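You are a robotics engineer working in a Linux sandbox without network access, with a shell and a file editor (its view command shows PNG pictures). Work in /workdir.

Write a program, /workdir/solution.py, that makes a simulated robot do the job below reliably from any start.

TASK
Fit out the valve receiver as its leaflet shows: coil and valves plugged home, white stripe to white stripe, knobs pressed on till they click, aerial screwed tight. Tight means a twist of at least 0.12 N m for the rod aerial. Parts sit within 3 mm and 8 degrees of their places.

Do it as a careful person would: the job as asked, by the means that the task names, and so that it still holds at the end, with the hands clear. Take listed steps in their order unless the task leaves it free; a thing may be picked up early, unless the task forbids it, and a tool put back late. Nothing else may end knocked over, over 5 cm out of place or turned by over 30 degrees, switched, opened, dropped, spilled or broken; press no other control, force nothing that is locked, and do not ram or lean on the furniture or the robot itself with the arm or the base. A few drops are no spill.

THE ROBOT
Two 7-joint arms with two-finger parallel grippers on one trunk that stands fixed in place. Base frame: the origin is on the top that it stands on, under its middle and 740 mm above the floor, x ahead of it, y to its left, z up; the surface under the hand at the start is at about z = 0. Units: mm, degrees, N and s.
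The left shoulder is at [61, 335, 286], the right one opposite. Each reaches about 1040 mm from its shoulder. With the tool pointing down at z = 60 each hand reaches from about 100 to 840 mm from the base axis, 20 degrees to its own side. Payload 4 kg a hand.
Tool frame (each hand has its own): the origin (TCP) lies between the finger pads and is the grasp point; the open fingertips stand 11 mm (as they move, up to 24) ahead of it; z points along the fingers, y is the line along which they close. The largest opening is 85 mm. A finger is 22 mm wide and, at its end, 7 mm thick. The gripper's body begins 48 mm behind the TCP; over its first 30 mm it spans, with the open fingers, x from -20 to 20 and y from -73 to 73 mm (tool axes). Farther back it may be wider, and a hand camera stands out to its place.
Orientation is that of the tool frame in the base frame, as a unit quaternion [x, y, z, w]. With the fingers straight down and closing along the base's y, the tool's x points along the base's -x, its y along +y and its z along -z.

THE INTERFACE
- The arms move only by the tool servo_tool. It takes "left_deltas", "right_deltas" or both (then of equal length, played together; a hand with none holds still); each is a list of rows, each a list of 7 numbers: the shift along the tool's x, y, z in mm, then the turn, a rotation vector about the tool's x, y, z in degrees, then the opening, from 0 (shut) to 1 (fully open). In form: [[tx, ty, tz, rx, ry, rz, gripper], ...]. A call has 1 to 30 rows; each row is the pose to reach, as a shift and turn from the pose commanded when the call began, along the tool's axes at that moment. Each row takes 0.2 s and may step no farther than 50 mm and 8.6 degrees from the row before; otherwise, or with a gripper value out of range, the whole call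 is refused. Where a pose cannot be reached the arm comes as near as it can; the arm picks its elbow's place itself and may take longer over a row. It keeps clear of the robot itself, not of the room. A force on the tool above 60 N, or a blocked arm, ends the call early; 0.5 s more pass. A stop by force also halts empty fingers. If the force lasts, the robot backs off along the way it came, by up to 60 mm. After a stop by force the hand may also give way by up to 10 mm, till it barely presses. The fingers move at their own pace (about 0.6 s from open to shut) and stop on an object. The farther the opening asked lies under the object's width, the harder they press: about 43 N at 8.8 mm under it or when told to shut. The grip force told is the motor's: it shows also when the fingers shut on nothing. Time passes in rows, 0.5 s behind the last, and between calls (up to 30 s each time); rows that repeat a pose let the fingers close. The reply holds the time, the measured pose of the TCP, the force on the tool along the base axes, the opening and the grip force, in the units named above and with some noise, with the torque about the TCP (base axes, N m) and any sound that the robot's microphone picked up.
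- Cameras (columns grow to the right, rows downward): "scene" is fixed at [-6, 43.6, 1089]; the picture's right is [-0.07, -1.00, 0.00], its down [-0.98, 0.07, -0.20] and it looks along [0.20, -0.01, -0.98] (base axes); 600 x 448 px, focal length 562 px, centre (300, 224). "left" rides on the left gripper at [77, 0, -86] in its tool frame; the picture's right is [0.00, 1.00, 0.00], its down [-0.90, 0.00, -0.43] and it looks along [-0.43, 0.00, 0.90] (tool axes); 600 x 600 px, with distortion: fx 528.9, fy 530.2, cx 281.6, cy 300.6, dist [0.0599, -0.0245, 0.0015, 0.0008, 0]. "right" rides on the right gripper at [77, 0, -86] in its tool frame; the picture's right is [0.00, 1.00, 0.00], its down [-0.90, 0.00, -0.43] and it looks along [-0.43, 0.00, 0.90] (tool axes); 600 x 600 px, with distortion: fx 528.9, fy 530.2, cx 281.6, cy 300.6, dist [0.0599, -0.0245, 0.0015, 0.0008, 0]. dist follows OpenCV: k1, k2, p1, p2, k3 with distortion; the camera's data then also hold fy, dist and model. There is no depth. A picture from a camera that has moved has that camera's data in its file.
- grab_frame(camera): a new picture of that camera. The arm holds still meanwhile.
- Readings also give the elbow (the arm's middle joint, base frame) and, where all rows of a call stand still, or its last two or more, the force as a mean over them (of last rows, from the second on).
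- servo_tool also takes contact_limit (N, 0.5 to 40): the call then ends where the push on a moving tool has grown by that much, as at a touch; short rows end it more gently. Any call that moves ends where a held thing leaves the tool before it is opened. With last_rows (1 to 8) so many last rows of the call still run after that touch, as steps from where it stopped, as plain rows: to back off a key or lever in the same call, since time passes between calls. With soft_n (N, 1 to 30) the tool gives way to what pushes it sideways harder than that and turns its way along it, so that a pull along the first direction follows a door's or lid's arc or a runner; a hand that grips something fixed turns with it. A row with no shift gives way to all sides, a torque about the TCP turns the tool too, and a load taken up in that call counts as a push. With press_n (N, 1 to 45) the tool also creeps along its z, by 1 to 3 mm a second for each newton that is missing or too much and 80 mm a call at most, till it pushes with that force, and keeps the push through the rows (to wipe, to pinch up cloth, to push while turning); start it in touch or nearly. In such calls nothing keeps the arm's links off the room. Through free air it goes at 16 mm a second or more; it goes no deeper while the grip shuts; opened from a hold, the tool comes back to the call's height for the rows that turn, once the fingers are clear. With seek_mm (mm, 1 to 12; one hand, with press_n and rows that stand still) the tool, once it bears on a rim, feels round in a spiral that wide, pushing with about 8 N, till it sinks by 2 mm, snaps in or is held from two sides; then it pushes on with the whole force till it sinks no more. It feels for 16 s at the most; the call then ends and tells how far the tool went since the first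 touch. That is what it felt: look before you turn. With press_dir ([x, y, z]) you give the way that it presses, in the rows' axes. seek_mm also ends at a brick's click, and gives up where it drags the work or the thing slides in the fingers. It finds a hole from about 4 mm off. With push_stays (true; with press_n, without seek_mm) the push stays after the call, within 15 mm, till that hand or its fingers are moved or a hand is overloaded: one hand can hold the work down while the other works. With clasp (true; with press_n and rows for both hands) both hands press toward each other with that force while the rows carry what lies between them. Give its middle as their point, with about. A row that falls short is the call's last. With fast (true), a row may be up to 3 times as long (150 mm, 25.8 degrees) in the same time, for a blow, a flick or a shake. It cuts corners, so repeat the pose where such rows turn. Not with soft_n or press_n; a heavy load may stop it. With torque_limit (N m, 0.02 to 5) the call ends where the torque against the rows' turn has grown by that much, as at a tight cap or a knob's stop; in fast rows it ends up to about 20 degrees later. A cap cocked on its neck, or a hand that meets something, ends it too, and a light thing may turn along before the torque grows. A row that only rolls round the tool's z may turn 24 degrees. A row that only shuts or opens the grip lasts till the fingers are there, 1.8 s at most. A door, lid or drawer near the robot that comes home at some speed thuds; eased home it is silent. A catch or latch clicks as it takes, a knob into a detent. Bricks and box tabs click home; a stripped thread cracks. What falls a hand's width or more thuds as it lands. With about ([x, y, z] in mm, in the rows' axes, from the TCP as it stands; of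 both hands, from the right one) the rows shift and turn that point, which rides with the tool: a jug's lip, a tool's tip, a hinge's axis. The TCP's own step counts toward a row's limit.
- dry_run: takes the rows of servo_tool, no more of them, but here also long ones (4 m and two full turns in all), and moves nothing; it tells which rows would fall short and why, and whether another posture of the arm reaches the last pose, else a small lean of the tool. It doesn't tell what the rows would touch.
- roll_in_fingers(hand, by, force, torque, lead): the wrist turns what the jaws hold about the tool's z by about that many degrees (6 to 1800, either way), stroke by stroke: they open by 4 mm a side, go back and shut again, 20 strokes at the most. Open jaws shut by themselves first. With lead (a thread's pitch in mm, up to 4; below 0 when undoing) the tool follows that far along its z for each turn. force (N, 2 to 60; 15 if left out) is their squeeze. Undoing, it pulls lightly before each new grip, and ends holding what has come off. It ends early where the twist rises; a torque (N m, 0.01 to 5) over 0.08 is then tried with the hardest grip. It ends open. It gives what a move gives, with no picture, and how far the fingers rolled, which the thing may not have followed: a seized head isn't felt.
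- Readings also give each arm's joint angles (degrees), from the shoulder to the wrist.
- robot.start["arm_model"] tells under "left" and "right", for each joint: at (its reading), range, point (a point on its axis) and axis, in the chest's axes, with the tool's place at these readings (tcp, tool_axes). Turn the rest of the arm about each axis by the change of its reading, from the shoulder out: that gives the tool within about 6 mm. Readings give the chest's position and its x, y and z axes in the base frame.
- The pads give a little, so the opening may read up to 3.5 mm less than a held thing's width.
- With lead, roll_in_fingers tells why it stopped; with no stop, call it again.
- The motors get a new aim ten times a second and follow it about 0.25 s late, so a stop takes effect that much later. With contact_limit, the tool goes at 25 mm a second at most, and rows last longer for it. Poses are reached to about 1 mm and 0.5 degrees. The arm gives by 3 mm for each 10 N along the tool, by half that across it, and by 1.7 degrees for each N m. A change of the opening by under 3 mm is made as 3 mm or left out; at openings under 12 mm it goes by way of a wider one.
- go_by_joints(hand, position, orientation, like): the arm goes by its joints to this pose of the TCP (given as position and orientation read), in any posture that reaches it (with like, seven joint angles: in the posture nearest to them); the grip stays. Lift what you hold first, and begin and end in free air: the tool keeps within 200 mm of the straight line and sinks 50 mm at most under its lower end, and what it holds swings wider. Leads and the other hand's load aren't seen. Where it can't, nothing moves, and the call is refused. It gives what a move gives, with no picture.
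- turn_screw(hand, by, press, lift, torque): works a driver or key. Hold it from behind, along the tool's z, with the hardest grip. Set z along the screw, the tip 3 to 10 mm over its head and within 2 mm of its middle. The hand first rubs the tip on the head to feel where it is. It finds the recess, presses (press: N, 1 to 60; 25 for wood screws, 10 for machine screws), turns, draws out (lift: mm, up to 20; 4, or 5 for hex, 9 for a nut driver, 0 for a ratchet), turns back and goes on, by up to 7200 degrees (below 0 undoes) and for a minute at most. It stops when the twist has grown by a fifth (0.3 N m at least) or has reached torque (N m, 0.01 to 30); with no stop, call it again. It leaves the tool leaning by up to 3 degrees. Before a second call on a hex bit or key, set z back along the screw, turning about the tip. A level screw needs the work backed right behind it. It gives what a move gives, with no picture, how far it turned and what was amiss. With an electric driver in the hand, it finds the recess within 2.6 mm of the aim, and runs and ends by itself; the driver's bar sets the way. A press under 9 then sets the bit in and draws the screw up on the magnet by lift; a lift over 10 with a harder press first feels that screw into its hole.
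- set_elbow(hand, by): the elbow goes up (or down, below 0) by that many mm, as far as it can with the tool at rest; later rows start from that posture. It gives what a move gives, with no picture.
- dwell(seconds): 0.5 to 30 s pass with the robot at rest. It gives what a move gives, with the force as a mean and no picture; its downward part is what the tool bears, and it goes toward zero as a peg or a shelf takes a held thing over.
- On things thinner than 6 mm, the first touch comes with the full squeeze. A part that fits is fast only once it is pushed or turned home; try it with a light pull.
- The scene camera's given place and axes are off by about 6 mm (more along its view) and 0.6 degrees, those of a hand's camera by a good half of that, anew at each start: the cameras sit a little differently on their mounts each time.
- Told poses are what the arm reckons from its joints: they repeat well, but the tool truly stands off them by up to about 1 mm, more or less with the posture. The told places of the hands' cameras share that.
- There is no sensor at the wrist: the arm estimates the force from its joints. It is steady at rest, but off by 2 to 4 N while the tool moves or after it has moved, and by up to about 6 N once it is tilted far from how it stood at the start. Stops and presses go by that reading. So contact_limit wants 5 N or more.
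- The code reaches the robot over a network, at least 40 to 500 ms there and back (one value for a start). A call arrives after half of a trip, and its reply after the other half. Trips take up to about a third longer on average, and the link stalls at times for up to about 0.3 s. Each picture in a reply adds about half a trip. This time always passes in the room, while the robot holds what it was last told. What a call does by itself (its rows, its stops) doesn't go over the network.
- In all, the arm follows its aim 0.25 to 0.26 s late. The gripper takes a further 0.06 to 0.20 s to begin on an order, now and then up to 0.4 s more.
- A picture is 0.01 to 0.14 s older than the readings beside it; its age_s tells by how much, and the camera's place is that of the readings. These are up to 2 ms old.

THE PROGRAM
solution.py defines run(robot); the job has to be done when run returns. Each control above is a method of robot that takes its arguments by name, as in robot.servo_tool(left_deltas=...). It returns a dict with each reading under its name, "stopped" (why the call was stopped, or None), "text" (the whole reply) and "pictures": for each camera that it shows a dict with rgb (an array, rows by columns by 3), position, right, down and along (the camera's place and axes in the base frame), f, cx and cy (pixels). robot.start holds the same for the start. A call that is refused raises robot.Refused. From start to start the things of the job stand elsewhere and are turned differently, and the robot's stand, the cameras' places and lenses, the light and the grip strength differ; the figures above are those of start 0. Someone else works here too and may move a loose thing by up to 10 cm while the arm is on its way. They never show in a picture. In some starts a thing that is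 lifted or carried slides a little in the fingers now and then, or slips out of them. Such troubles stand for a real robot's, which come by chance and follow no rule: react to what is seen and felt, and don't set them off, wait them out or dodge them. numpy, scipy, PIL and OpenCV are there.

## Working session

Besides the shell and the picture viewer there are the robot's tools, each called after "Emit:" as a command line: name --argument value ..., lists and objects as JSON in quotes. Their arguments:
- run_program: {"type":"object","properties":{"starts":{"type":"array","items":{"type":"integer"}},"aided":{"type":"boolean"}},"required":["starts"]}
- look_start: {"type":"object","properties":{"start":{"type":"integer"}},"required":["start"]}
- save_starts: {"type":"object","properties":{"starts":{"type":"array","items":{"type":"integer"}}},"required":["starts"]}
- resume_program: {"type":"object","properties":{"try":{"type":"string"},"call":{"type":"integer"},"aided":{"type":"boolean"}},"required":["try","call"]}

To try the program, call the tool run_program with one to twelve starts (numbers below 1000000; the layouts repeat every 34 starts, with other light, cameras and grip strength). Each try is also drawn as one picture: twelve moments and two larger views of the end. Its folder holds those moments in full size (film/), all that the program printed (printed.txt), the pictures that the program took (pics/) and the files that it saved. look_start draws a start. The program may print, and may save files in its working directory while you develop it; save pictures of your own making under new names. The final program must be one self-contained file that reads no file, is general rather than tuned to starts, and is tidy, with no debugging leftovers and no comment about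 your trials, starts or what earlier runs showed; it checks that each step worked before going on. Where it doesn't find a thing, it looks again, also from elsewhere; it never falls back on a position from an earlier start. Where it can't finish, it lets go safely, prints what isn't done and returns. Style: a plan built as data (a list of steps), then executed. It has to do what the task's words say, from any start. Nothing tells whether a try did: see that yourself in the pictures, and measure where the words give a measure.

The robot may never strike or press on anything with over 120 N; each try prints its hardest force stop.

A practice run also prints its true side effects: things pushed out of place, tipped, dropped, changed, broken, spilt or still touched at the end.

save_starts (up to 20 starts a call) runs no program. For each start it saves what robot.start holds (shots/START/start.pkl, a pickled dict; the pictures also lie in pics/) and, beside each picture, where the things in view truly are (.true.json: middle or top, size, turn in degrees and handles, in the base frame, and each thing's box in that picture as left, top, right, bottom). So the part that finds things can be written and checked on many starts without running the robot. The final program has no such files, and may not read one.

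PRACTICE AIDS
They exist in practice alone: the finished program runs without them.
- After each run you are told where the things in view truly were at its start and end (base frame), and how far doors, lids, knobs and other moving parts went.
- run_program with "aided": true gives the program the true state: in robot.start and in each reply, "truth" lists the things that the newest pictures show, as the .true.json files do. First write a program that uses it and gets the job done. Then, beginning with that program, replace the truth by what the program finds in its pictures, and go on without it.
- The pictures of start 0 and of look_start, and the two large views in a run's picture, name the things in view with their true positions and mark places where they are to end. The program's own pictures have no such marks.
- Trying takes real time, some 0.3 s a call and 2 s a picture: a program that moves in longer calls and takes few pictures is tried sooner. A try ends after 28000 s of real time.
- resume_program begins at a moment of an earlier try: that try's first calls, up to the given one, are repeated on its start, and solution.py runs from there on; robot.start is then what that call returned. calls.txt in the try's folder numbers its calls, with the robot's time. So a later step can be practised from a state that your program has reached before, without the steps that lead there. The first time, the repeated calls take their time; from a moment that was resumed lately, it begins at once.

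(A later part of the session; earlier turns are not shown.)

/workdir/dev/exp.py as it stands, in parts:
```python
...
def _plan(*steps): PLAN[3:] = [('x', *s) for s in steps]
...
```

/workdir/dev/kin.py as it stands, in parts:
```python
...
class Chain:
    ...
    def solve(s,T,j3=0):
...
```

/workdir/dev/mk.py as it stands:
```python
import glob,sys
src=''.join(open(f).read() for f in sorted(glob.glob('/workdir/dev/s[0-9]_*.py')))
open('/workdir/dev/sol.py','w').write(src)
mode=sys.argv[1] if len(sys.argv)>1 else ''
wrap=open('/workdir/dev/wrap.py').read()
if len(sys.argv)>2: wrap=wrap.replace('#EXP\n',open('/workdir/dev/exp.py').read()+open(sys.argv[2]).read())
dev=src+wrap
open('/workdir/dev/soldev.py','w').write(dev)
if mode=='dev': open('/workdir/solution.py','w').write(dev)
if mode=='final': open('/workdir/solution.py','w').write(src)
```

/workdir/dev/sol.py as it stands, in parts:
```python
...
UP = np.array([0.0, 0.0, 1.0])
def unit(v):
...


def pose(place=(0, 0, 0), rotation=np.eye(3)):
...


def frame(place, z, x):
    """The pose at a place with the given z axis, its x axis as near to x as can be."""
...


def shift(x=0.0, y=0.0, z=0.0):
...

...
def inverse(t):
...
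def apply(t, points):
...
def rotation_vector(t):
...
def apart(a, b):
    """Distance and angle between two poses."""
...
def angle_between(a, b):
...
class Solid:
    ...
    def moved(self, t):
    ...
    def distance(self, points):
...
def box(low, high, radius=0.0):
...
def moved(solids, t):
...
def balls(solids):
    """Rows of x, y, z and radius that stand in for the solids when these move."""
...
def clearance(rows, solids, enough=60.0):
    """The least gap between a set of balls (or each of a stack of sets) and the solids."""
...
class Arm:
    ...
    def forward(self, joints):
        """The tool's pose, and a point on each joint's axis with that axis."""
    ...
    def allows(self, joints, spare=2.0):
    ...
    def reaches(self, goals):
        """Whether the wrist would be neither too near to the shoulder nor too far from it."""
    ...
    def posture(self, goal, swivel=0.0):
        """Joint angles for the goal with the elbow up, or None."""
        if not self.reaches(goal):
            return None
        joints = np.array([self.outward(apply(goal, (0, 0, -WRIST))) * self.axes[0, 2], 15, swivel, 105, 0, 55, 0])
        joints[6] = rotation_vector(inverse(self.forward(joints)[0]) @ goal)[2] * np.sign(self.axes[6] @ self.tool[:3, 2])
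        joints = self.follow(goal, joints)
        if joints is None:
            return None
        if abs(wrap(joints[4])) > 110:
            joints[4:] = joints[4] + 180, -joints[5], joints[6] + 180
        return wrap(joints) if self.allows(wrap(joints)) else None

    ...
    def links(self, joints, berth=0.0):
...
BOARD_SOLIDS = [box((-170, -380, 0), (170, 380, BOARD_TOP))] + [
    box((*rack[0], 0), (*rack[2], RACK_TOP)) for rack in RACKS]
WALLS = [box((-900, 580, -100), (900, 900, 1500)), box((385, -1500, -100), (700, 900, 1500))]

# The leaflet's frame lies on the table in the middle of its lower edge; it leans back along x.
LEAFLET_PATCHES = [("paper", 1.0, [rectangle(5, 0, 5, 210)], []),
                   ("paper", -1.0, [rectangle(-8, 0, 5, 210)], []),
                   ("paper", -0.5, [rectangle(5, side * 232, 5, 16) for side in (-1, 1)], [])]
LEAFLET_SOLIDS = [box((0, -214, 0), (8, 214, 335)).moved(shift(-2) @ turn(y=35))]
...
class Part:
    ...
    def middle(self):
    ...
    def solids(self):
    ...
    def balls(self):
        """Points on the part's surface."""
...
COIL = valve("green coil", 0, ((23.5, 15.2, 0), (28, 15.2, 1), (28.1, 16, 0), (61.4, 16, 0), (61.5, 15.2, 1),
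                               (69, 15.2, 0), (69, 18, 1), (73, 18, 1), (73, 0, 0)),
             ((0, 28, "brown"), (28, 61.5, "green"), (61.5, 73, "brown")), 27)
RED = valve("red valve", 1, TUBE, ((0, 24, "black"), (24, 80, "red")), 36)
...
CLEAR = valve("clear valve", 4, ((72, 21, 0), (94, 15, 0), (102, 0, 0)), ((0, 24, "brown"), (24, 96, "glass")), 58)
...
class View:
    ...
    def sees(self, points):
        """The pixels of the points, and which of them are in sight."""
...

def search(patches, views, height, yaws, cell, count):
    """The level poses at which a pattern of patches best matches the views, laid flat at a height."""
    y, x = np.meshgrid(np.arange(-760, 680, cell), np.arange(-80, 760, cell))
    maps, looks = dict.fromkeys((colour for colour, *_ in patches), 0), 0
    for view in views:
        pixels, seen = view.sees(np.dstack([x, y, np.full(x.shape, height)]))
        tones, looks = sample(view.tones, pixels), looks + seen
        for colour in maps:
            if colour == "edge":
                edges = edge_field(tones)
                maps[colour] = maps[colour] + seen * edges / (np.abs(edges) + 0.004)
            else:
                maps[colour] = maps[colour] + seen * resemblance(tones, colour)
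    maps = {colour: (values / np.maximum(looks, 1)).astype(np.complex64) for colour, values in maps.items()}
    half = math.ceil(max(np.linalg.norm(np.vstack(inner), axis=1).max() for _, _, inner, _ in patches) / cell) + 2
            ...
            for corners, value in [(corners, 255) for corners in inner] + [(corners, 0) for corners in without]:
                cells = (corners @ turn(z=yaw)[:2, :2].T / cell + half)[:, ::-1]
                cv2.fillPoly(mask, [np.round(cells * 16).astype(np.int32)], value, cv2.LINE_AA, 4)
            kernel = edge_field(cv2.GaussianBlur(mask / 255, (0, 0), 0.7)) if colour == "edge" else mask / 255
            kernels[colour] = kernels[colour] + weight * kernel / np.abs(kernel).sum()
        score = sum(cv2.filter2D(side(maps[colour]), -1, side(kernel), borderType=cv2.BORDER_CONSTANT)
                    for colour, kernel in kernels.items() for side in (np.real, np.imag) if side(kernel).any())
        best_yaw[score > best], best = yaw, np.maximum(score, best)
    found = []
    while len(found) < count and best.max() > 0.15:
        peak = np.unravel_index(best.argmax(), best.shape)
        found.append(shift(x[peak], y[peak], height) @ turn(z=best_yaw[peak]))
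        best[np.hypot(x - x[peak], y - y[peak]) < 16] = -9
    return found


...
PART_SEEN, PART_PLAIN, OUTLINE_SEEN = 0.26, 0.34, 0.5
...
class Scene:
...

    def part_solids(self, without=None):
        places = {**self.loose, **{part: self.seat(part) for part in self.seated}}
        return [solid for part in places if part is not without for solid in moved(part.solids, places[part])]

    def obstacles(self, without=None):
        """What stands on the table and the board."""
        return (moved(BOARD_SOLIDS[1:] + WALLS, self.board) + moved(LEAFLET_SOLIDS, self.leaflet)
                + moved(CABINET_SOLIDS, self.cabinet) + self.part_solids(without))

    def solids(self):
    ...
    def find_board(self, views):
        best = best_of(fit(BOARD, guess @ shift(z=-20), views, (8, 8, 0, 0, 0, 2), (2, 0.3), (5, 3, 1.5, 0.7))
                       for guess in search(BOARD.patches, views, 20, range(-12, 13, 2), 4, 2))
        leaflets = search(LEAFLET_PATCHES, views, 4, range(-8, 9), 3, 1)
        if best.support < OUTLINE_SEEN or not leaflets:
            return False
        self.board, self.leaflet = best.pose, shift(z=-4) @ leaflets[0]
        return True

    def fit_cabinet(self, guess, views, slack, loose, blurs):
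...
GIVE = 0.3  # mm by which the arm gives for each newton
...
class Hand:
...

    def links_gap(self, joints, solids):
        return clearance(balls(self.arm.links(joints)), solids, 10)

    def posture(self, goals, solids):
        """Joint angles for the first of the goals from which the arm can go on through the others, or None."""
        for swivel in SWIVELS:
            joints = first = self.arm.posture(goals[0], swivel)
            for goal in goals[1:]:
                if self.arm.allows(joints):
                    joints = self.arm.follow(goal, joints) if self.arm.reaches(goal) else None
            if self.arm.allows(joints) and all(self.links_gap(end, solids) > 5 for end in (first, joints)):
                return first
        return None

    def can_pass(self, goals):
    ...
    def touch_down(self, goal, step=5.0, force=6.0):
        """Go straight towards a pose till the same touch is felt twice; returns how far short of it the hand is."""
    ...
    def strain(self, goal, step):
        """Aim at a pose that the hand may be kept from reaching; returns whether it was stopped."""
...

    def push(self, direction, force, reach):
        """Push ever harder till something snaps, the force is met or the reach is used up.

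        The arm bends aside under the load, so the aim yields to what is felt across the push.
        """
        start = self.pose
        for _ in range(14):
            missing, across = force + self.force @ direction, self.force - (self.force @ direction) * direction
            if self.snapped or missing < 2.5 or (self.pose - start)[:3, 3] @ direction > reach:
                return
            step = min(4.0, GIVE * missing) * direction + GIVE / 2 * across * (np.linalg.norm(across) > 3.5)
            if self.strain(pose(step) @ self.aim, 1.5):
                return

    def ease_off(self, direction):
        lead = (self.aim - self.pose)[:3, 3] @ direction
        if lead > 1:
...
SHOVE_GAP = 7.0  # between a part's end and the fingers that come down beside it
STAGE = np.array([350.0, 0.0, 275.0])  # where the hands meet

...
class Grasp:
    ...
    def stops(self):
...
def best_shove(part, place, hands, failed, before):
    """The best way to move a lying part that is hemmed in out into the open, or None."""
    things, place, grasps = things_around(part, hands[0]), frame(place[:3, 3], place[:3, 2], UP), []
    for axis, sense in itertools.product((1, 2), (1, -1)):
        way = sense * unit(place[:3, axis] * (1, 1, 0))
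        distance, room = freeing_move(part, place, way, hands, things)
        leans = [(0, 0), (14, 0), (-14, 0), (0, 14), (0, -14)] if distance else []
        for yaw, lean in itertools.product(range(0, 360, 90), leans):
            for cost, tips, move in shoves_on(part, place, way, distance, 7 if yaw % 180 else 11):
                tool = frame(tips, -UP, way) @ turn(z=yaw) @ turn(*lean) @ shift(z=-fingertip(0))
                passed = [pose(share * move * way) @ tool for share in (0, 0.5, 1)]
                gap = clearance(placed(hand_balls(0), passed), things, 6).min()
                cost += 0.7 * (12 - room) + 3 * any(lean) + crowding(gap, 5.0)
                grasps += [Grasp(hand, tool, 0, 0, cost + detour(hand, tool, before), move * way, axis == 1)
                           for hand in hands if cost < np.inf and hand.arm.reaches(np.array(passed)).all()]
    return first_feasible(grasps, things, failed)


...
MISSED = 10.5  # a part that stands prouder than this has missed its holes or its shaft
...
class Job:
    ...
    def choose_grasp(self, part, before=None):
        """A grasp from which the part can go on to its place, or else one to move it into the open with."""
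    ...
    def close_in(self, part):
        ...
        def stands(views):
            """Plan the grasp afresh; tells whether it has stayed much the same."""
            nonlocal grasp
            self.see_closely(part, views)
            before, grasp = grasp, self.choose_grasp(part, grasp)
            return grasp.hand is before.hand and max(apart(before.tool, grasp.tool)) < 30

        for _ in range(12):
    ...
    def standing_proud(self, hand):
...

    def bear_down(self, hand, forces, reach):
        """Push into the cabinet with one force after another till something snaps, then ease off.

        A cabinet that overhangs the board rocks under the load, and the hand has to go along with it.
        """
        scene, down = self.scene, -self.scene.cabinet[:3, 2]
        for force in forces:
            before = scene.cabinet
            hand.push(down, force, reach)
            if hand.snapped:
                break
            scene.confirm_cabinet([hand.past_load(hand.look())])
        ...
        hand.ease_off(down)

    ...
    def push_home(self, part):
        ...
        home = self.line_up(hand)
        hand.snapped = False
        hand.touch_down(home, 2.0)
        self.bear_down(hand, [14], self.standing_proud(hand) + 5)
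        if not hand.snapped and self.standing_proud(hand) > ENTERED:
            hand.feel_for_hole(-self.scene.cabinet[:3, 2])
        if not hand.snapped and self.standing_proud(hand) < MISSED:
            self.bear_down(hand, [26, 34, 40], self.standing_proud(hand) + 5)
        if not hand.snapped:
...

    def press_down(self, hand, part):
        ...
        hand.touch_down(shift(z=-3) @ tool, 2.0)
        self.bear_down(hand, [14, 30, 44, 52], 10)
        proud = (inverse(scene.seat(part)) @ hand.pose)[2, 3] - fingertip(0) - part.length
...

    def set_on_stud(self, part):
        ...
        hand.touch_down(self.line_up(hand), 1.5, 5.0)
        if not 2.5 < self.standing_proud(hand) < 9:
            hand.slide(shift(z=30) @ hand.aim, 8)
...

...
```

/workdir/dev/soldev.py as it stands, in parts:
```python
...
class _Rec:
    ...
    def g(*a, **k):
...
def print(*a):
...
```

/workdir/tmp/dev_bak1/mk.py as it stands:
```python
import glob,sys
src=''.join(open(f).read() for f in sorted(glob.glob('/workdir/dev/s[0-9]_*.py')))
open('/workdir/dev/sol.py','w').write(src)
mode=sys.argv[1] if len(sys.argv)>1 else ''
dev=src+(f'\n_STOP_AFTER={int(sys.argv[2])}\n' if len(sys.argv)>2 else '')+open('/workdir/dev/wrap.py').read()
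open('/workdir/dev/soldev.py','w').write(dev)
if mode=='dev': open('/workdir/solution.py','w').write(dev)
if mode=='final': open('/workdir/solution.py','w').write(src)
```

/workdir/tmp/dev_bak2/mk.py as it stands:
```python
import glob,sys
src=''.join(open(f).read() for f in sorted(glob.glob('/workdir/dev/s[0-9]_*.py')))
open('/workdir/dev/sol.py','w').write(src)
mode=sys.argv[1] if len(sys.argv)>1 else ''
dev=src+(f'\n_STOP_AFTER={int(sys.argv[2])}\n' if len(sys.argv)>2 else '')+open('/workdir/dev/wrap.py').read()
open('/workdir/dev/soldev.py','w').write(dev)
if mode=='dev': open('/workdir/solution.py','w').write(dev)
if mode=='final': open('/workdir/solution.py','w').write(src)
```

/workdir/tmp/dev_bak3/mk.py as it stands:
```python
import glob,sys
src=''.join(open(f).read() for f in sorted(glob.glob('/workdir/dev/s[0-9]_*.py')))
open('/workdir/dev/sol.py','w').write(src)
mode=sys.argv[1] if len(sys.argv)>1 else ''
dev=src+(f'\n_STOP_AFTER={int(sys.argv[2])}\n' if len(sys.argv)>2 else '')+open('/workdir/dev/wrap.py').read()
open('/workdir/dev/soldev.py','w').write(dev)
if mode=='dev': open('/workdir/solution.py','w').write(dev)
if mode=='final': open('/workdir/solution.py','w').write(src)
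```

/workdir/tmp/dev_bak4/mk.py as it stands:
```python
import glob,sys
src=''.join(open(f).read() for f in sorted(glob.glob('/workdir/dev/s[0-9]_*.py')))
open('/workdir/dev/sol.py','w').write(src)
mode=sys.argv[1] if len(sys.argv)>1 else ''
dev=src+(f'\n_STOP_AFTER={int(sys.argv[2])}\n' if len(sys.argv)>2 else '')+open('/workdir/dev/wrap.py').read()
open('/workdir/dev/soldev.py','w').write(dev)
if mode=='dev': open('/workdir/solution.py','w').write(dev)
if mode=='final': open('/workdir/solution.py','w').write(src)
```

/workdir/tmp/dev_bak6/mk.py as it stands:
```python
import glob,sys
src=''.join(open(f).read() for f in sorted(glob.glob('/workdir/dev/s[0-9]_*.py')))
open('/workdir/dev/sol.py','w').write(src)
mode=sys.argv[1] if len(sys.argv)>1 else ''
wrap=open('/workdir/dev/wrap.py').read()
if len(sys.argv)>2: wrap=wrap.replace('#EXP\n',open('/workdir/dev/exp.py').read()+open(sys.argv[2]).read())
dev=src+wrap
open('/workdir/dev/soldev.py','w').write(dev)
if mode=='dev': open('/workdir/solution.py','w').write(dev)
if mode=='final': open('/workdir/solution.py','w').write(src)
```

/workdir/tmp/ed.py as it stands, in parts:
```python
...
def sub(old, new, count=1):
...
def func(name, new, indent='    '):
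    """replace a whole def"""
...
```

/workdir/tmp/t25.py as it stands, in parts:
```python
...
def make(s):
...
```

```bash
cd /workdir/tmp && cat > e60.py <<'EOF'
from ed import *
# 1 leaflet
sub('''def search(patches, views, height, yaws, cell, count):
    """The level poses at which a pattern of patches best matches the views, laid flat at a height."""
''','''def search(patches, views, height, yaws, cell, count, area=None):
    """The level poses at which a pattern of patches best matches the views, laid flat at a height."""
''')
sub('''    maps, looks = dict.fromkeys((colour for colour, *_ in patches), 0), 0
    for view in views:
        pixels, seen = view.sees(np.dstack([x, y, np.full(x.shape, height)]))
''','''    plane = np.dstack([x, y, np.full(x.shape, height)])
    maps, looks = dict.fromkeys((colour for colour, *_ in patches), 0), 0
    for view in views:
        pixels, seen = view.sees(plane)
''')
sub('''    found = []
    while len(found) < count''','''    if area:
        best[area.distance(plane) > 0] = -9
    found = []
    while len(found) < count''')
sub("np.arange(-760, 680, cell), np.arange(-80, 760, cell))","np.arange(-760, 700, cell), np.arange(-80, 820, cell))")
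sub('''        leaflets = search(LEAFLET_PATCHES, views, 4, range(-8, 9), 3, 1)
        if best.support < OUTLINE_SEEN or not leaflets:
            return False
        self.board, self.leaflet = best.pose, shift(z=-4) @ leaflets[0]
        return True
''','''        if best.support < OUTLINE_SEEN:
            return False
        for leaflet in search(LEAFLET_PATCHES, views, 4, range(-8, 9), 3, 1, BEHIND_BOARD.moved(best.pose)):
            self.board, self.leaflet = best.pose, shift(z=-4) @ leaflet
            return True
        return False
''')
sub('''WALLS = [box((-900, 580, -100), (900, 900, 1500)), box((385, -1500, -100), (700, 900, 1500))]
''','''BEHIND_BOARD = box((165, -130, -10), (260, 130, 20))

# The walls' frame lies in their corner, which is at least and at most so far from the board's middle.
WALLS = [box((-1300, 0, -100), (300, 300, 1500)), box((0, -2000, -100), (300, 300, 1500))]
CORNER = np.array([(385, 580, 0), (450, 650, 0)])
''')
# 3 walls
sub('''        return (moved(BOARD_SOLIDS[1:] + WALLS, self.board) + moved(LEAFLET_SOLIDS, self.leaflet)
''','''        return (self.walls() + moved(BOARD_SOLIDS[1:], self.board) + moved(LEAFLET_SOLIDS, self.leaflet)
''')
sub('''    def obstacles(self, without=None):''','''    def walls(self):
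        """The walls as near as they can be, which is beyond all loose parts."""
        nearest, farthest = self.board[:3, 3] + CORNER
        points = np.vstack([nearest] + [apply(place, part.balls[:, :3]) for part, place in self.loose.items()])
        return moved(WALLS, pose(np.minimum(points.max(0), farthest)))

    def obstacles(self, without=None):''')
sub('''        leans = [(0, 0), (14, 0), (-14, 0), (0, 14), (0, -14)] if distance else []
        for yaw, lean in itertools.product(range(0, 360, 90), leans):
''','''        for yaw, lean in itertools.product(range(0, 360, 90), SHOVE_LEANS if distance else ()):
''')
sub("3 * any(lean) + crowding","math.hypot(*lean) / 4.5 + crowding")
sub('''STAGE = np''','''SHOVE_LEANS = [(0, 0)] + [lean for angle in (14, -14, 28, -28) for lean in ((angle, 0), (0, angle))]
STAGE = np''')
# 2 arm
func('follow','''
    def follow(self, goal, joints, swivels=True):
        """The joint angles for the goal that lie next to the given ones, or None; the elbow may be kept from swivelling."""
        joints = np.array(joints, float)
        for _ in range(30 if self.reaches(goal) else 0):
            tool, points, axes = self.forward(joints)
            error = np.r_[(goal - tool)[:3, 3] / 300, np.radians(rotation_vector(goal @ inverse(tool)))]
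            if np.abs(error).max() < 2e-4:
                return joints
            jacobian = np.hstack([np.cross(axes, tool[:3, 3] - points) / 300, axes]).T * (1, 1, swivels, 1, 1, 1, 1)
            step = jacobian.T @ np.linalg.solve(jacobian @ jacobian.T + 1e-4 * np.eye(6), error)
            joints += np.degrees(step * min(1.0, 0.5 / np.abs(step).max()))
        return None
''')
sub('''        if not self.reaches(goal):
            return None
        joints = np.array([self.outward''','''        joints = np.array([self.outward''')
sub("joints = self.follow(goal, joints)\n","joints = self.follow(goal, joints, swivels=False)\n")
func('links_gap','''
    def links_gap(self, joints, solids):
        """The room around the links; the elbow needs more where the wrist nears its stop, for it then strays."""
        elbow = np.r_[self.arm.forward(joints)[1][3], 70 + 40 * (abs(joints[6]) > 158)]
        return clearance(np.vstack([balls(self.arm.links(joints)), elbow]), solids, 10)

    def glides(self, joints, goals, solids, spare):
        """Whether the arm can go on from these joint angles through the goals in straight lines."""
        for goal in goals:
            joints = self.arm.follow(goal, joints)
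            if not self.arm.allows(joints, spare) or self.links_gap(joints, solids) < 2 * spare:
                return False
        return True
''')
sub('''            joints = first = self.arm.posture(goals[0], swivel)
            for goal in goals[1:]:
                if self.arm.allows(joints):
                    joints = self.arm.follow(goal, joints) if self.arm.reaches(goal) else None
            if self.arm.allows(joints) and all(self.links_gap(end, solids) > 5 for end in (first, joints)):
                return first
        return None
''','''            joints = self.arm.posture(goals[0], swivel)
            if joints is not None and self.glides(joints, goals, solids, 2.5):
                return joints
        return None
''')
sub('''            """Plan the grasp afresh; tells whether it has stayed much the same."""''','''            """Plan the grasp afresh; tells whether the hand can go straight on to it."""''')
sub('''            return grasp.hand is before.hand and max(apart(before.tool, grasp.tool)) < 30
''','''            return (grasp.hand is hand and max(apart(before.tool, grasp.tool)) < 30
                    and hand.glides(hand.joints, grasp.stops(), self.scene.solids(), 0.5))
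''')
# 4 reach
sub("def bear_down(self, hand, forces, reach):","def bear_down(self, hand, forces, lowest):")
sub('''        """Push into the cabinet with one force after another till something snaps, then ease off.
''','''        """Push towards a height over the cabinet with one force after another till something snaps, then ease off.
''')
sub("hand.push(down, force, reach)","hand.push(down, force, scene.height(hand.pose) - lowest)")
sub('''    def part_solids(self, without=None):''','''    def height(self, place):
        """How high a pose is over the sockets."""
        return (inverse(self.cabinet) @ place)[2, 3]

    def part_solids(self, without=None):''')
sub('''        hand.snapped = False
        hand.touch_down(home, 2.0)
        self.bear_down(hand, [14], self.standing_proud(hand) + 5)
''','''        lowest = self.scene.height(home) - (2.5 if part.kind == "knob" else 7)
        hand.snapped = False
        hand.touch_down(home, 2.0)
        self.bear_down(hand, [14], lowest)
''')
sub("self.bear_down(hand, [26, 34, 40], self.standing_proud(hand) + 5)","self.bear_down(hand, [26, 34, 40], lowest)")
sub("self.bear_down(hand, [14, 30, 44, 52], 10)","self.bear_down(hand, [14, 30, 44, 52], scene.height(tool) - 7)")
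func('push','''
    def push(self, direction, force, reach):
        """Push ever harder till something snaps, the force is met or the reach is used up.

        The arm bends aside under the load, so the aim yields to what is felt across the push.
        """
        start = self.pose
        for _ in range(14):
            missing, across = force + self.force @ direction, self.force - (self.force @ direction) * direction
            left = reach - (self.pose - start)[:3, 3] @ direction
            if self.snapped or missing < 2.5 or left < 0:
                return
            step = min(4.0, GIVE * missing, left + 1) * direction + GIVE / 2 * across * (np.linalg.norm(across) > 3.5)
            if self.strain(pose(step) @ self.aim, 1.5):
                return
''')
# 5 aerial
sub("if not 2.5 < self.standing_proud(hand) < 9:","if not 0.5 < self.standing_proud(hand) < MISSED:")
EOF
python e60.py && cd .. && python dev/mk.py dev && time python tmp/t25.py $(seq 0 16) > tmp/o1.txt 2>&1 & 
cd /workdir; sleep 5; python tmp/t25.py $(seq 17 33) > tmp/o2.txt 2>&1; wait; cat tmp/o1.txt tmp/o2.txt
```

```text
0 | gre r12* | red l12 | gol r8 | sil l16 | cle l9 | cre l11 | ora r10 | rod r9 !1
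1 | gre r9 | red r9 | gol r9 | sil l9 | cle l14 | cre l11 | ora r10 | rod r9
2 | gre r15 | red l8 | gol r9 | sil l9 | cle l20 | cre l7 | ora r12 | rod r6
3 | gre r13 !1 | red l13 | gol r11 | sil l14 | cle l9 | cre l9 | ora r13 | rod r6
4 | gre r21 | red l19 | gol r15 | sil l11 | cle l7 | cre l10 | ora r9 | rod r9 !1
5 | gre r10 | red l13 | gol r23 | sil l14 | cle l8 | cre l17 | ora r8 | rod r9
6 | gre r13 | red l10* | gol r12 | sil l27 | cle l18 | cre l12 | ora r8 | rod r6 !1
7 | gre r16 | red l18 | gol r13 | sil l12 | cle l14 | cre l12 | ora r9 | rod r6
8 | gre r16 | red l9 | gol r11 | sil r13 | cle l18 | cre l8 | ora r8 | rod r6
9 | gre r8 | red r9 | gol r7 | sil l12 | cle l8 | cre l9 | ora r9 | rod r6
10 | gre r23 | red l8 | gol r10 | sil l20 | cle l12 | cre l8 | ora r8 | rod r6
11 | gre r18 | red l19 | gol r9 | sil l21 | cle l11 | cre l12 | ora r8 | rod r6
12 | gre r16 | red l12 | gol r12 | sil l7 | cle l12 | cre l17 | ora r8 | rod r9 !1
13 | gre r24 | red l18 | gol r23 | sil l16 | cle l27* | cre l17 | ora r20 | rod r9
14 | gre r10 | red l12 | gol r14 | sil l29 | cle l8 | cre l9 | ora r17 | rod r6 !1
15 | gre r9 | red l13 | gol r9 | sil l10 | cle l14 | cre l13 | ora r12 | rod r6
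16 | gre r18 | red r16 | gol r13 | sil l12 | cle l9 | cre l10 | ora r10 | rod r6
17 | gre r19S* | red l8 | gol l25 | sil l10 | cle l9 | cre l11 | ora r8 | rod r9
18 | gre r12 | red l9 | gol r9 | sil l10 | cle l13 | cre l8 | ora r10 | rod r6
19 | gre r15 | red l11 | gol r25 | sil l10 | cle r15 | cre l15 | ora r22 | rod r5
20 | gre r18 | red r8 | gol r10 | sil l9 | cle l8 | cre l10 | ora r8 | rod r9 !1
21 | gre r16 | red r7 | gol r10 | sil l11 | cle l21 | cre l10 | ora r9 | rod r13 !1
22 | gre r11 | red l10 | gol r26 | sil l11 | cle l9 | cre r20 | ora r21 | rod r9
23 | gre r14 | red l9 !1 | gol r9 | sil l15 | cle l11 | cre l12 !3 | ora r17 | rod r9
24 | gre r9 | red l10 | gol r14 | sil l13 | cle l9 | cre l13 | ora r10 | rod r6
25 | gre r19 | red l18 | gol r12 | sil l10 | cle l7 | cre l13 | ora r8 | rod r6
26 | gre r12 | red l9 | gol r21 | sil l12 | cle r22 | cre l10 | ora r8 | rod r6
27 | gre r9 | red l10 | gol r26 | sil r23 | cle l12 | cre l8 | ora r8 | rod r9
28 | gre r18 | red r8 | gol r9 | sil l12 | cle l17 | cre l10 | ora r8 | rod r6
29 | gre r9 | red l9 | gol r9 | sil l12 | cle l25S* | cre l8 | ora r11 | rod r6
30 | gre r7 | red l21S | gol r13 | sil l10 | cle l10 | cre l14 | ora r10 | rod r5
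31 | gre r10 | red l13 | gol r10 | sil l11 | cle l13 | cre l9 | ora r8 | rod r9
32 | gre r12 | red l12 | gol r25 | sil l28 | cle l8 | cre l11 | ora r8 | rod r6
33 | gre r11 | red l12 | gol r11 | sil l14* | cle l10 | cre l7 | ora r12 | rod r5
real	1m59.793s
user	1m58.918s
sys	0m0.273s
```

```bash
cd /workdir && grep -n "green coil" runs/030_start11/log.txt | cut -c1-150 | head -60
```

```text
31:  80.2   find green coil True 0.47 [ 498.  -265.1   26.7] [-96 -29   3]
37:  80.2 > push_home green coil
38:  80.2   > pick_up green coil
39:  80.2     > close_in green coil
40:  80.2       choose_grasp green coil right cost 18  w 29/49 at [ 489.3 -271.9   46.1] lean 12 on part [-19.    4.1  11. ]
51: 109.4       confirm green coil True 0.49 [ 498.1 -264.4   24.8] [-95 -30   3]
52: 109.4       confirm green coil True 0.49 [ 498.2 -264.5   24.8] [-95 -30   3]
53: 109.4       choose_grasp green coil right cost 20  w 29/49 at [ 493.2 -270.2   44. ] lean 12 on part [-19.   4.   7.]
58: 113.2       confirm green coil True 0.47 [ 498.7 -264.7   26.2] [-95 -30   2]
59: 113.2       confirm green coil True 0.48 [ 498.7 -264.6   26.3] [-95 -30   2]
60: 113.2       choose_grasp green coil right cost 18  w 29/49 at [ 493.7 -270.5   45.4] lean 12 on part [-19.   4.   7.]
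66: 123.2     TROUBLE the green coil slipped out of the right hand
67: 123.2 PRINT Trouble: the green coil slipped out of the right hand.
70: 124.4 > push_home green coil
71: 124.4   > pick_up green coil
72: 124.4     > find_again green coil
91: 144.2       find green coil False -
92: 144.2       find green coil False -
109: 168.6       find green coil False -
110: 168.6       find green coil False -
126: 200.7       find green coil True 0.42 [ 732.4 -452.6   17.9] [-12 -99   6]
127: 200.7     > close_in green coil
128: 200.7       TROUBLE there is no room to take hold of the green coil
129: 200.7 PRINT Trouble: there is no room to take hold of the green coil.
131: 200.7 > push_home green coil
132: 200.7   > pick_up green coil
133: 200.7     > find_again green coil
151: 227.7       find green coil False -
152: 227.7       find green coil False -
169: 252.1       find green coil False -
170: 252.1       find green coil False -
186: 283.7       find green coil True 0.40 [ 732.  -452.3   18.9] [-12 -99   4]
187: 283.7     > close_in green coil
188: 283.7       TROUBLE there is no room to take hold of the green coil
189: 283.7 PRINT Trouble: there is no room to take hold of the green coil.
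191: 283.7 > push_home green coil
192: 283.7   > pick_up green coil
193: 283.7     > find_again green coil
211: 310.9       find green coil False -
212: 310.9       find green coil False -
229: 335.4       find green coil False -
230: 335.4       find green coil False -
246: 367.3       find green coil True 0.39 [ 730.8 -451.1   21.8] [-11 -99   3]
247: 367.3     > close_in green coil
248: 367.3       TROUBLE there is no room to take hold of the green coil
249: 367.3 PRINT Trouble: there is no room to take hold of the green coil.
252: 378.0 > push_home green coil
253: 378.0   > pick_up green coil
254: 378.0     > find_again green coil
272: 397.0       find green coil False -
273: 397.0       find green coil False -
290: 421.2       find green coil False -
291: 421.2       find green coil False -
307: 452.9       find green coil True 0.43 [ 731.9 -452.6   18.7] [-11 -99   4]
308: 452.9     > close_in green coil
309: 452.9       TROUBLE there is no room to take hold of the green coil
310: 452.9 PRINT Trouble: there is no room to take hold of the green coil.
312: 452.9 > push_home green coil
313: 452.9   > pick_up green coil
314: 452.9     > find_again green coil
```

```bash
cd /workdir && for f in runs/0[123]*/log.txt; do awk -v f=$f '/> (close_in|hand_over|inspect|line_up|put_down)/{ctx=$3} /go_by|servo/{last=$0} /TROUBLE.*slipped out/{s=1; name=$4; gsub(/ +/," ",last); printf "%s %s %s %s | %s | ", f,$1,name,ctx,substr(last,8,45)} s&&$2=="find"&&$3==name&&$5=="True"{gsub(/ +/," "); print $0; s=0} END{if(s)print "never"}' $f; done | cut -c6-200; cat > tmp/t46.py <<'EOF'
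import sys; sys.path.insert(0,'tmp')
from t25 import *
np.set_printoptions(precision=0,suppress=True)
J=make(11); S=J.scene
for p,T in [(COIL,frame((732,-453,17),(-.12,-.99,.04),UP)),(RED,frame((735,-453,15),(0,-1,0),UP)),(CLEAR,frame((729,-400,21),(0,1,0.0),UP)),(RED,frame((660,-453,15),(1,0.1,0),UP)),(RED,frame((735,-453,15),(-1,0.3,0),UP)),(RED,frame((300,S.board[1,3]+590,15),(1,0,0),UP))]:
  keep=S.loose[p]; S.loose[p]=T; print()
  for k in range(7):
    t=time.time()
    try: g=J.choose_grasp(p)
    except Trouble as e: print(e); break
    T=S.loose[p]
    print(p.name,T[:3,3],T[:3,2]*100,g.hand.side,round(float(g.cost)),'at',g.tool[:3,3],'lean',round(angle_between(g.tool[:3,2],-UP)),(inverse(T)@g.tool)[:3,3],g.shove,g.rolls,f'{time.time()-t:.1f}s', S.walls()[1].pose[0,3]-150)
    if g.shove is None: break
    S.loose[p]=pose(g.shove/2 if g.rolls else g.shove-SHOVE_GAP*unit(g.shove))@T
  S.loose[p]=keep
EOF
python tmp/t46.py
```

```text
023_start17/log.txt 604.9 green close_in | #246 servo r [ 443.3 -148.1 198.8] J [ 19 37  |  637.0 find green coil True 0.53 [ 413.1 -191.3 26.3] [ 9 100 3]
023_start17/log.txt 817.9 red close_in | #331 servo l [115. 65.8 226.9] J [ 61 1 -16 1 |  849.7 find red valve True 0.51 [210.1 68.5 22.3] [-100 -2 0]
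023_start2/log.txt 464.8 gold close_in | #180 servo r [ 380.9 -398.9 204. ] J [-15 11  |  489.6 find gold valve True 0.50 [ 362.3 -342.5 47.1] [ 28 -90 -33]
023_start2/log.txt 1221.8 orange close_in | #524 servo r [ 506. -361.1 248.4] J [ 16 22 2 | 1255.6 find orange knob True 0.49 [ 508. -361.5 11.3] [ -2 0 100]
025_start0/log.txt 489.0 silver close_in | #245 servo l [405. 262.8 214.4] J [ -7 21 -1  |  512.0 find silver valve True 0.34 [515.3 -99.8 20.2] [-16 98 13]
025_start2/log.txt 1055.8 orange close_in | #465 servo r [ 505.5 -360.8 246.9] J [ 14 22  | 1089.5 find orange knob True 0.47 [ 509.1 -367.6 11.4] [ -1 1 100]
025_start2/log.txt 1127.9 orange line_up | #495 go_by r [ 470.9 -253.7 231.4] J [ 23 19  | 1160.5 find orange knob True 0.40 [ 460.7 -257.6 15.3] [ 0 2 100]
025_start2/log.txt 1328.5 orange close_in | #575 servo r [ 361.6 -205.3 67.8] J [ 24 27 1 | 1359.4 find orange knob True 0.34 [ 363.8 -205.9 1.8] [-10 1 100]
025_start2/log.txt 1470.5 orange line_up | #627 servo r [303.3 -88.5 128.8] J [ 46 20 1  | 1502.0 find orange knob True 0.37 [325.9 -85.3 83.7] [ 4 -7 100]
025_start2/log.txt 1597.0 orange line_up | #682 servo r [307.6 -95. 143.7] J [ 13 23 -8  | never
025_start3/log.txt 869.0 orange line_up | #425 go_by r [464.8 -81.7 245. ] J [ 30 25 -2 |  892.4 find orange knob True 0.41 [466.6 -82.1 11.7] [ 1 0 100]
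027_start13/log.txt 304.8 silver inspect | #106 go_by r [344.3 -70. 343.6] J [ 20 -3 5 1 |  353.2 find silver valve True 0.40 [336.6 -9.9 105.7] [-60 -75 -27]
027_start17/log.txt 152.5 silver close_in | #41 servo l [438.5 342. 206. ] J [ -4 24 0 97 |  214.0 find silver valve True 0.35 [453.7 471.1 11.8] [-24 -97 7]
027_start17/log.txt 375.9 silver inspect | #115 go_by r [ 335.7 -288.9 317.4] J [ -3 -14 |  400.4 find silver valve True 0.42 [ 432.9 -368.6 22.6] [ 34 -94 -2]
027_start17/log.txt 440.8 silver close_in | #141 servo r [ 436.3 -379.8 62. ] J [-11 32 - |  469.4 find silver valve True 0.39 [ 432.6 -367.9 22.3] [ 33 -94 -3]
030_start11/log.txt 123.2 green close_in | #40 servo r [ 493.2 -270.6 201.2] J [ -1 26 - |  200.7 find green coil True 0.42 [ 732.4 -452.6 17.9] [-12 -99 6]
030_start16/log.txt 250.7 red close_in | #108 servo r [ 199.6 -116.8 240.7] J [ 75 0 - |  278.4 find red valve True 0.55 [ 56.1 -167.1 17. ] [ 85 -51 12]

green coil [ 732. -453.   17.] [-12. -99.   4.] right 41 at [ 719. -493.   56.] lean 28 [37.  8. 43.] [-28.   3.   0.] True 1.2s 746.0
green coil [ 718. -451.   17.] [-12. -99.   4.] right 40 at [ 704. -507.   36.] lean 26 [17.  8. 58.] None False 1.2s 746.0

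red valve [ 735. -453.   15.] [   0. -100.    0.] right 48 at [ 721. -495.   51.] lean 28 [36. 14. 42.] [-16.   0.   0.] True 1.1s 750.0
red valve [ 727. -453.   15.] [   0. -100.    0.] right 37 at [ 719. -495.   51.] lean 28 [36.  8. 42.] [-28.   0.   0.] True 1.0s 746.0
red valve [ 713. -453.   15.] [   0. -100.    0.] right 38 at [ 705. -464.   33.] lean 24 [18.  8. 11.] None False 0.2s 746.0

clear valve [ 729. -400.   21.] [  0. 100.   0.] right 35 at [ 721. -348.   61.] lean 28 [40. -8. 52.] [-28.  -0.  -0.] True 2.0s 749.4061994650075
clear valve [ 715. -400.   21.] [  0. 100.   0.] right 32 at [ 704. -389.   37.] lean 36 [ 16. -11.  11.] None False 0.5s 746.0

red valve [ 660. -453.   15.] [100.  10.   0.] right 19 at [ 671. -452.   28.] lean 0 [13.  0. 11.] None False 0.3s 746.0

red valve [ 735. -453.   15.] [-96.  29.   0.] right 33 at [ 711. -446.   31.] lean 36 [16.  0. 25.] None False 0.3s 746.3023501656096

red valve [300. 604.  15.] [100.   0.   0.] left 37 at [342. 590.  51.] lean 28 [36. 14. 42.] [  0. -16.   0.] True 1.5s 746.0
red valve [300. 596.  15.] [100.   0.   0.] left 37 at [342. 582.  51.] lean 28 [36. 14. 42.] [  0. -16.   0.] True 1.5s 746.0
red valve [300. 588.  15.] [100.   0.   0.] left 37 at [342. 574.  51.] lean 28 [36. 14. 42.] [  0. -16.   0.] True 1.6s 746.0
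red valve [300. 580.  15.] [100.   0.   0.] left 37 at [342. 566.  51.] lean 28 [36. 14. 42.] [  0. -16.   0.] True 1.6s 746.0
red valve [300. 572.  15.] [100.   0.   0.] left 25 at [342. 564.  51.] lean 28 [36.  8. 42.] [  0. -28.   0.] True 1.6s 746.0
red valve [300. 558.  15.] [100.   0.   0.] left 22 at [311. 550.  33.] lean 24 [18.  8. 11.] None False 0.4s 746.0
```

```bash
cd /workdir && sed -n 36,46p runs/030_start11/calls.txt | cut -c1-120
```

```text
36 115.6 s servo_tool
37 118.7 s servo_tool
38 120.2 s servo_tool
39 121.7 s servo_tool
40 123.2 s servo_tool
41 124.4 s servo_tool
42 126.4 s go_by_joints
43 126.4 s grab_frame
44 129.3 s go_by_joints
45 130.7 s servo_tool
46 130.7 s grab_frame
```

```bash
cd /workdir && cat > tmp/exp2.py <<'EOF'
_plan((P, COIL))
EOF
python dev/mk.py dev tmp/exp2.py
```

```text
(no output)
```

Emit:
resume_program --try "030_start11" --call 42

```text
start 11: the program ran to its end; ended at 625 s after 227 calls; force stops 0; side effects: none; picture: runs/031_start11/film.png
truly, at the start (base frame, mm): receiver cabinet middle [316.0, 29.0, 49.0], turned -69.0 degrees; green coil middle [470.0, -274.0, 25.0], turned 81.0 degrees; red valve middle [216.0, 305.0, 24.0], turned -151.0 degrees; gold valve middle [349.0, -396.0, 20.0], turned -127.0 degrees; silver valve middle [413.0, 327.0, 26.0], turned -115.0 degrees; clear valve middle [439.0, 375.0, 28.0], turned -83.0 degrees; small cream knob middle [511.0, 274.0, 19.0], turned -121.0 degrees; large orange knob middle [317.0, -294.0, 19.0], turned -153.0 degrees; rod aerial middle [281.0, -231.0, 88.0], turned 90.0 degrees; beige work board middle [361.0, 14.0, 17.0], turned -90.0 degrees; valve receiver leaflet middle [648.0, 13.0, 133.0], turned -90.0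 degrees
truly, at the end (base frame, mm): receiver cabinet middle [316.0, 29.0, 49.0], turned -69.0 degrees; green coil middle [304.0, 157.0, 119.0], turned -69.0 degrees; red valve middle [217.0, 305.0, 24.0], turned -148.0 degrees; gold valve middle [349.0, -397.0, 20.0], turned -127.0 degrees; silver valve middle [413.0, 327.0, 26.0], turned -115.0 degrees; large orange knob middle [317.0, -294.0, 19.0], turned -153.0 degrees; rod aerial middle [281.0, -231.0, 88.0], turned 90.0 degrees; beige work board middle [361.0, 14.0, 17.0], turned -90.0 degrees; valve receiver leaflet middle [648.0, 13.0, 133.0], turned -90.0 degrees; folded yellow t-shirt middle [117.0, -605.0, 31.0], turned -89.0 degrees; folded yellow t-shirt middle [120.0, -601.0, 10.0], turned -91.0 degrees
[624] The receiver is fitted out.
cpu 67 t 624
```

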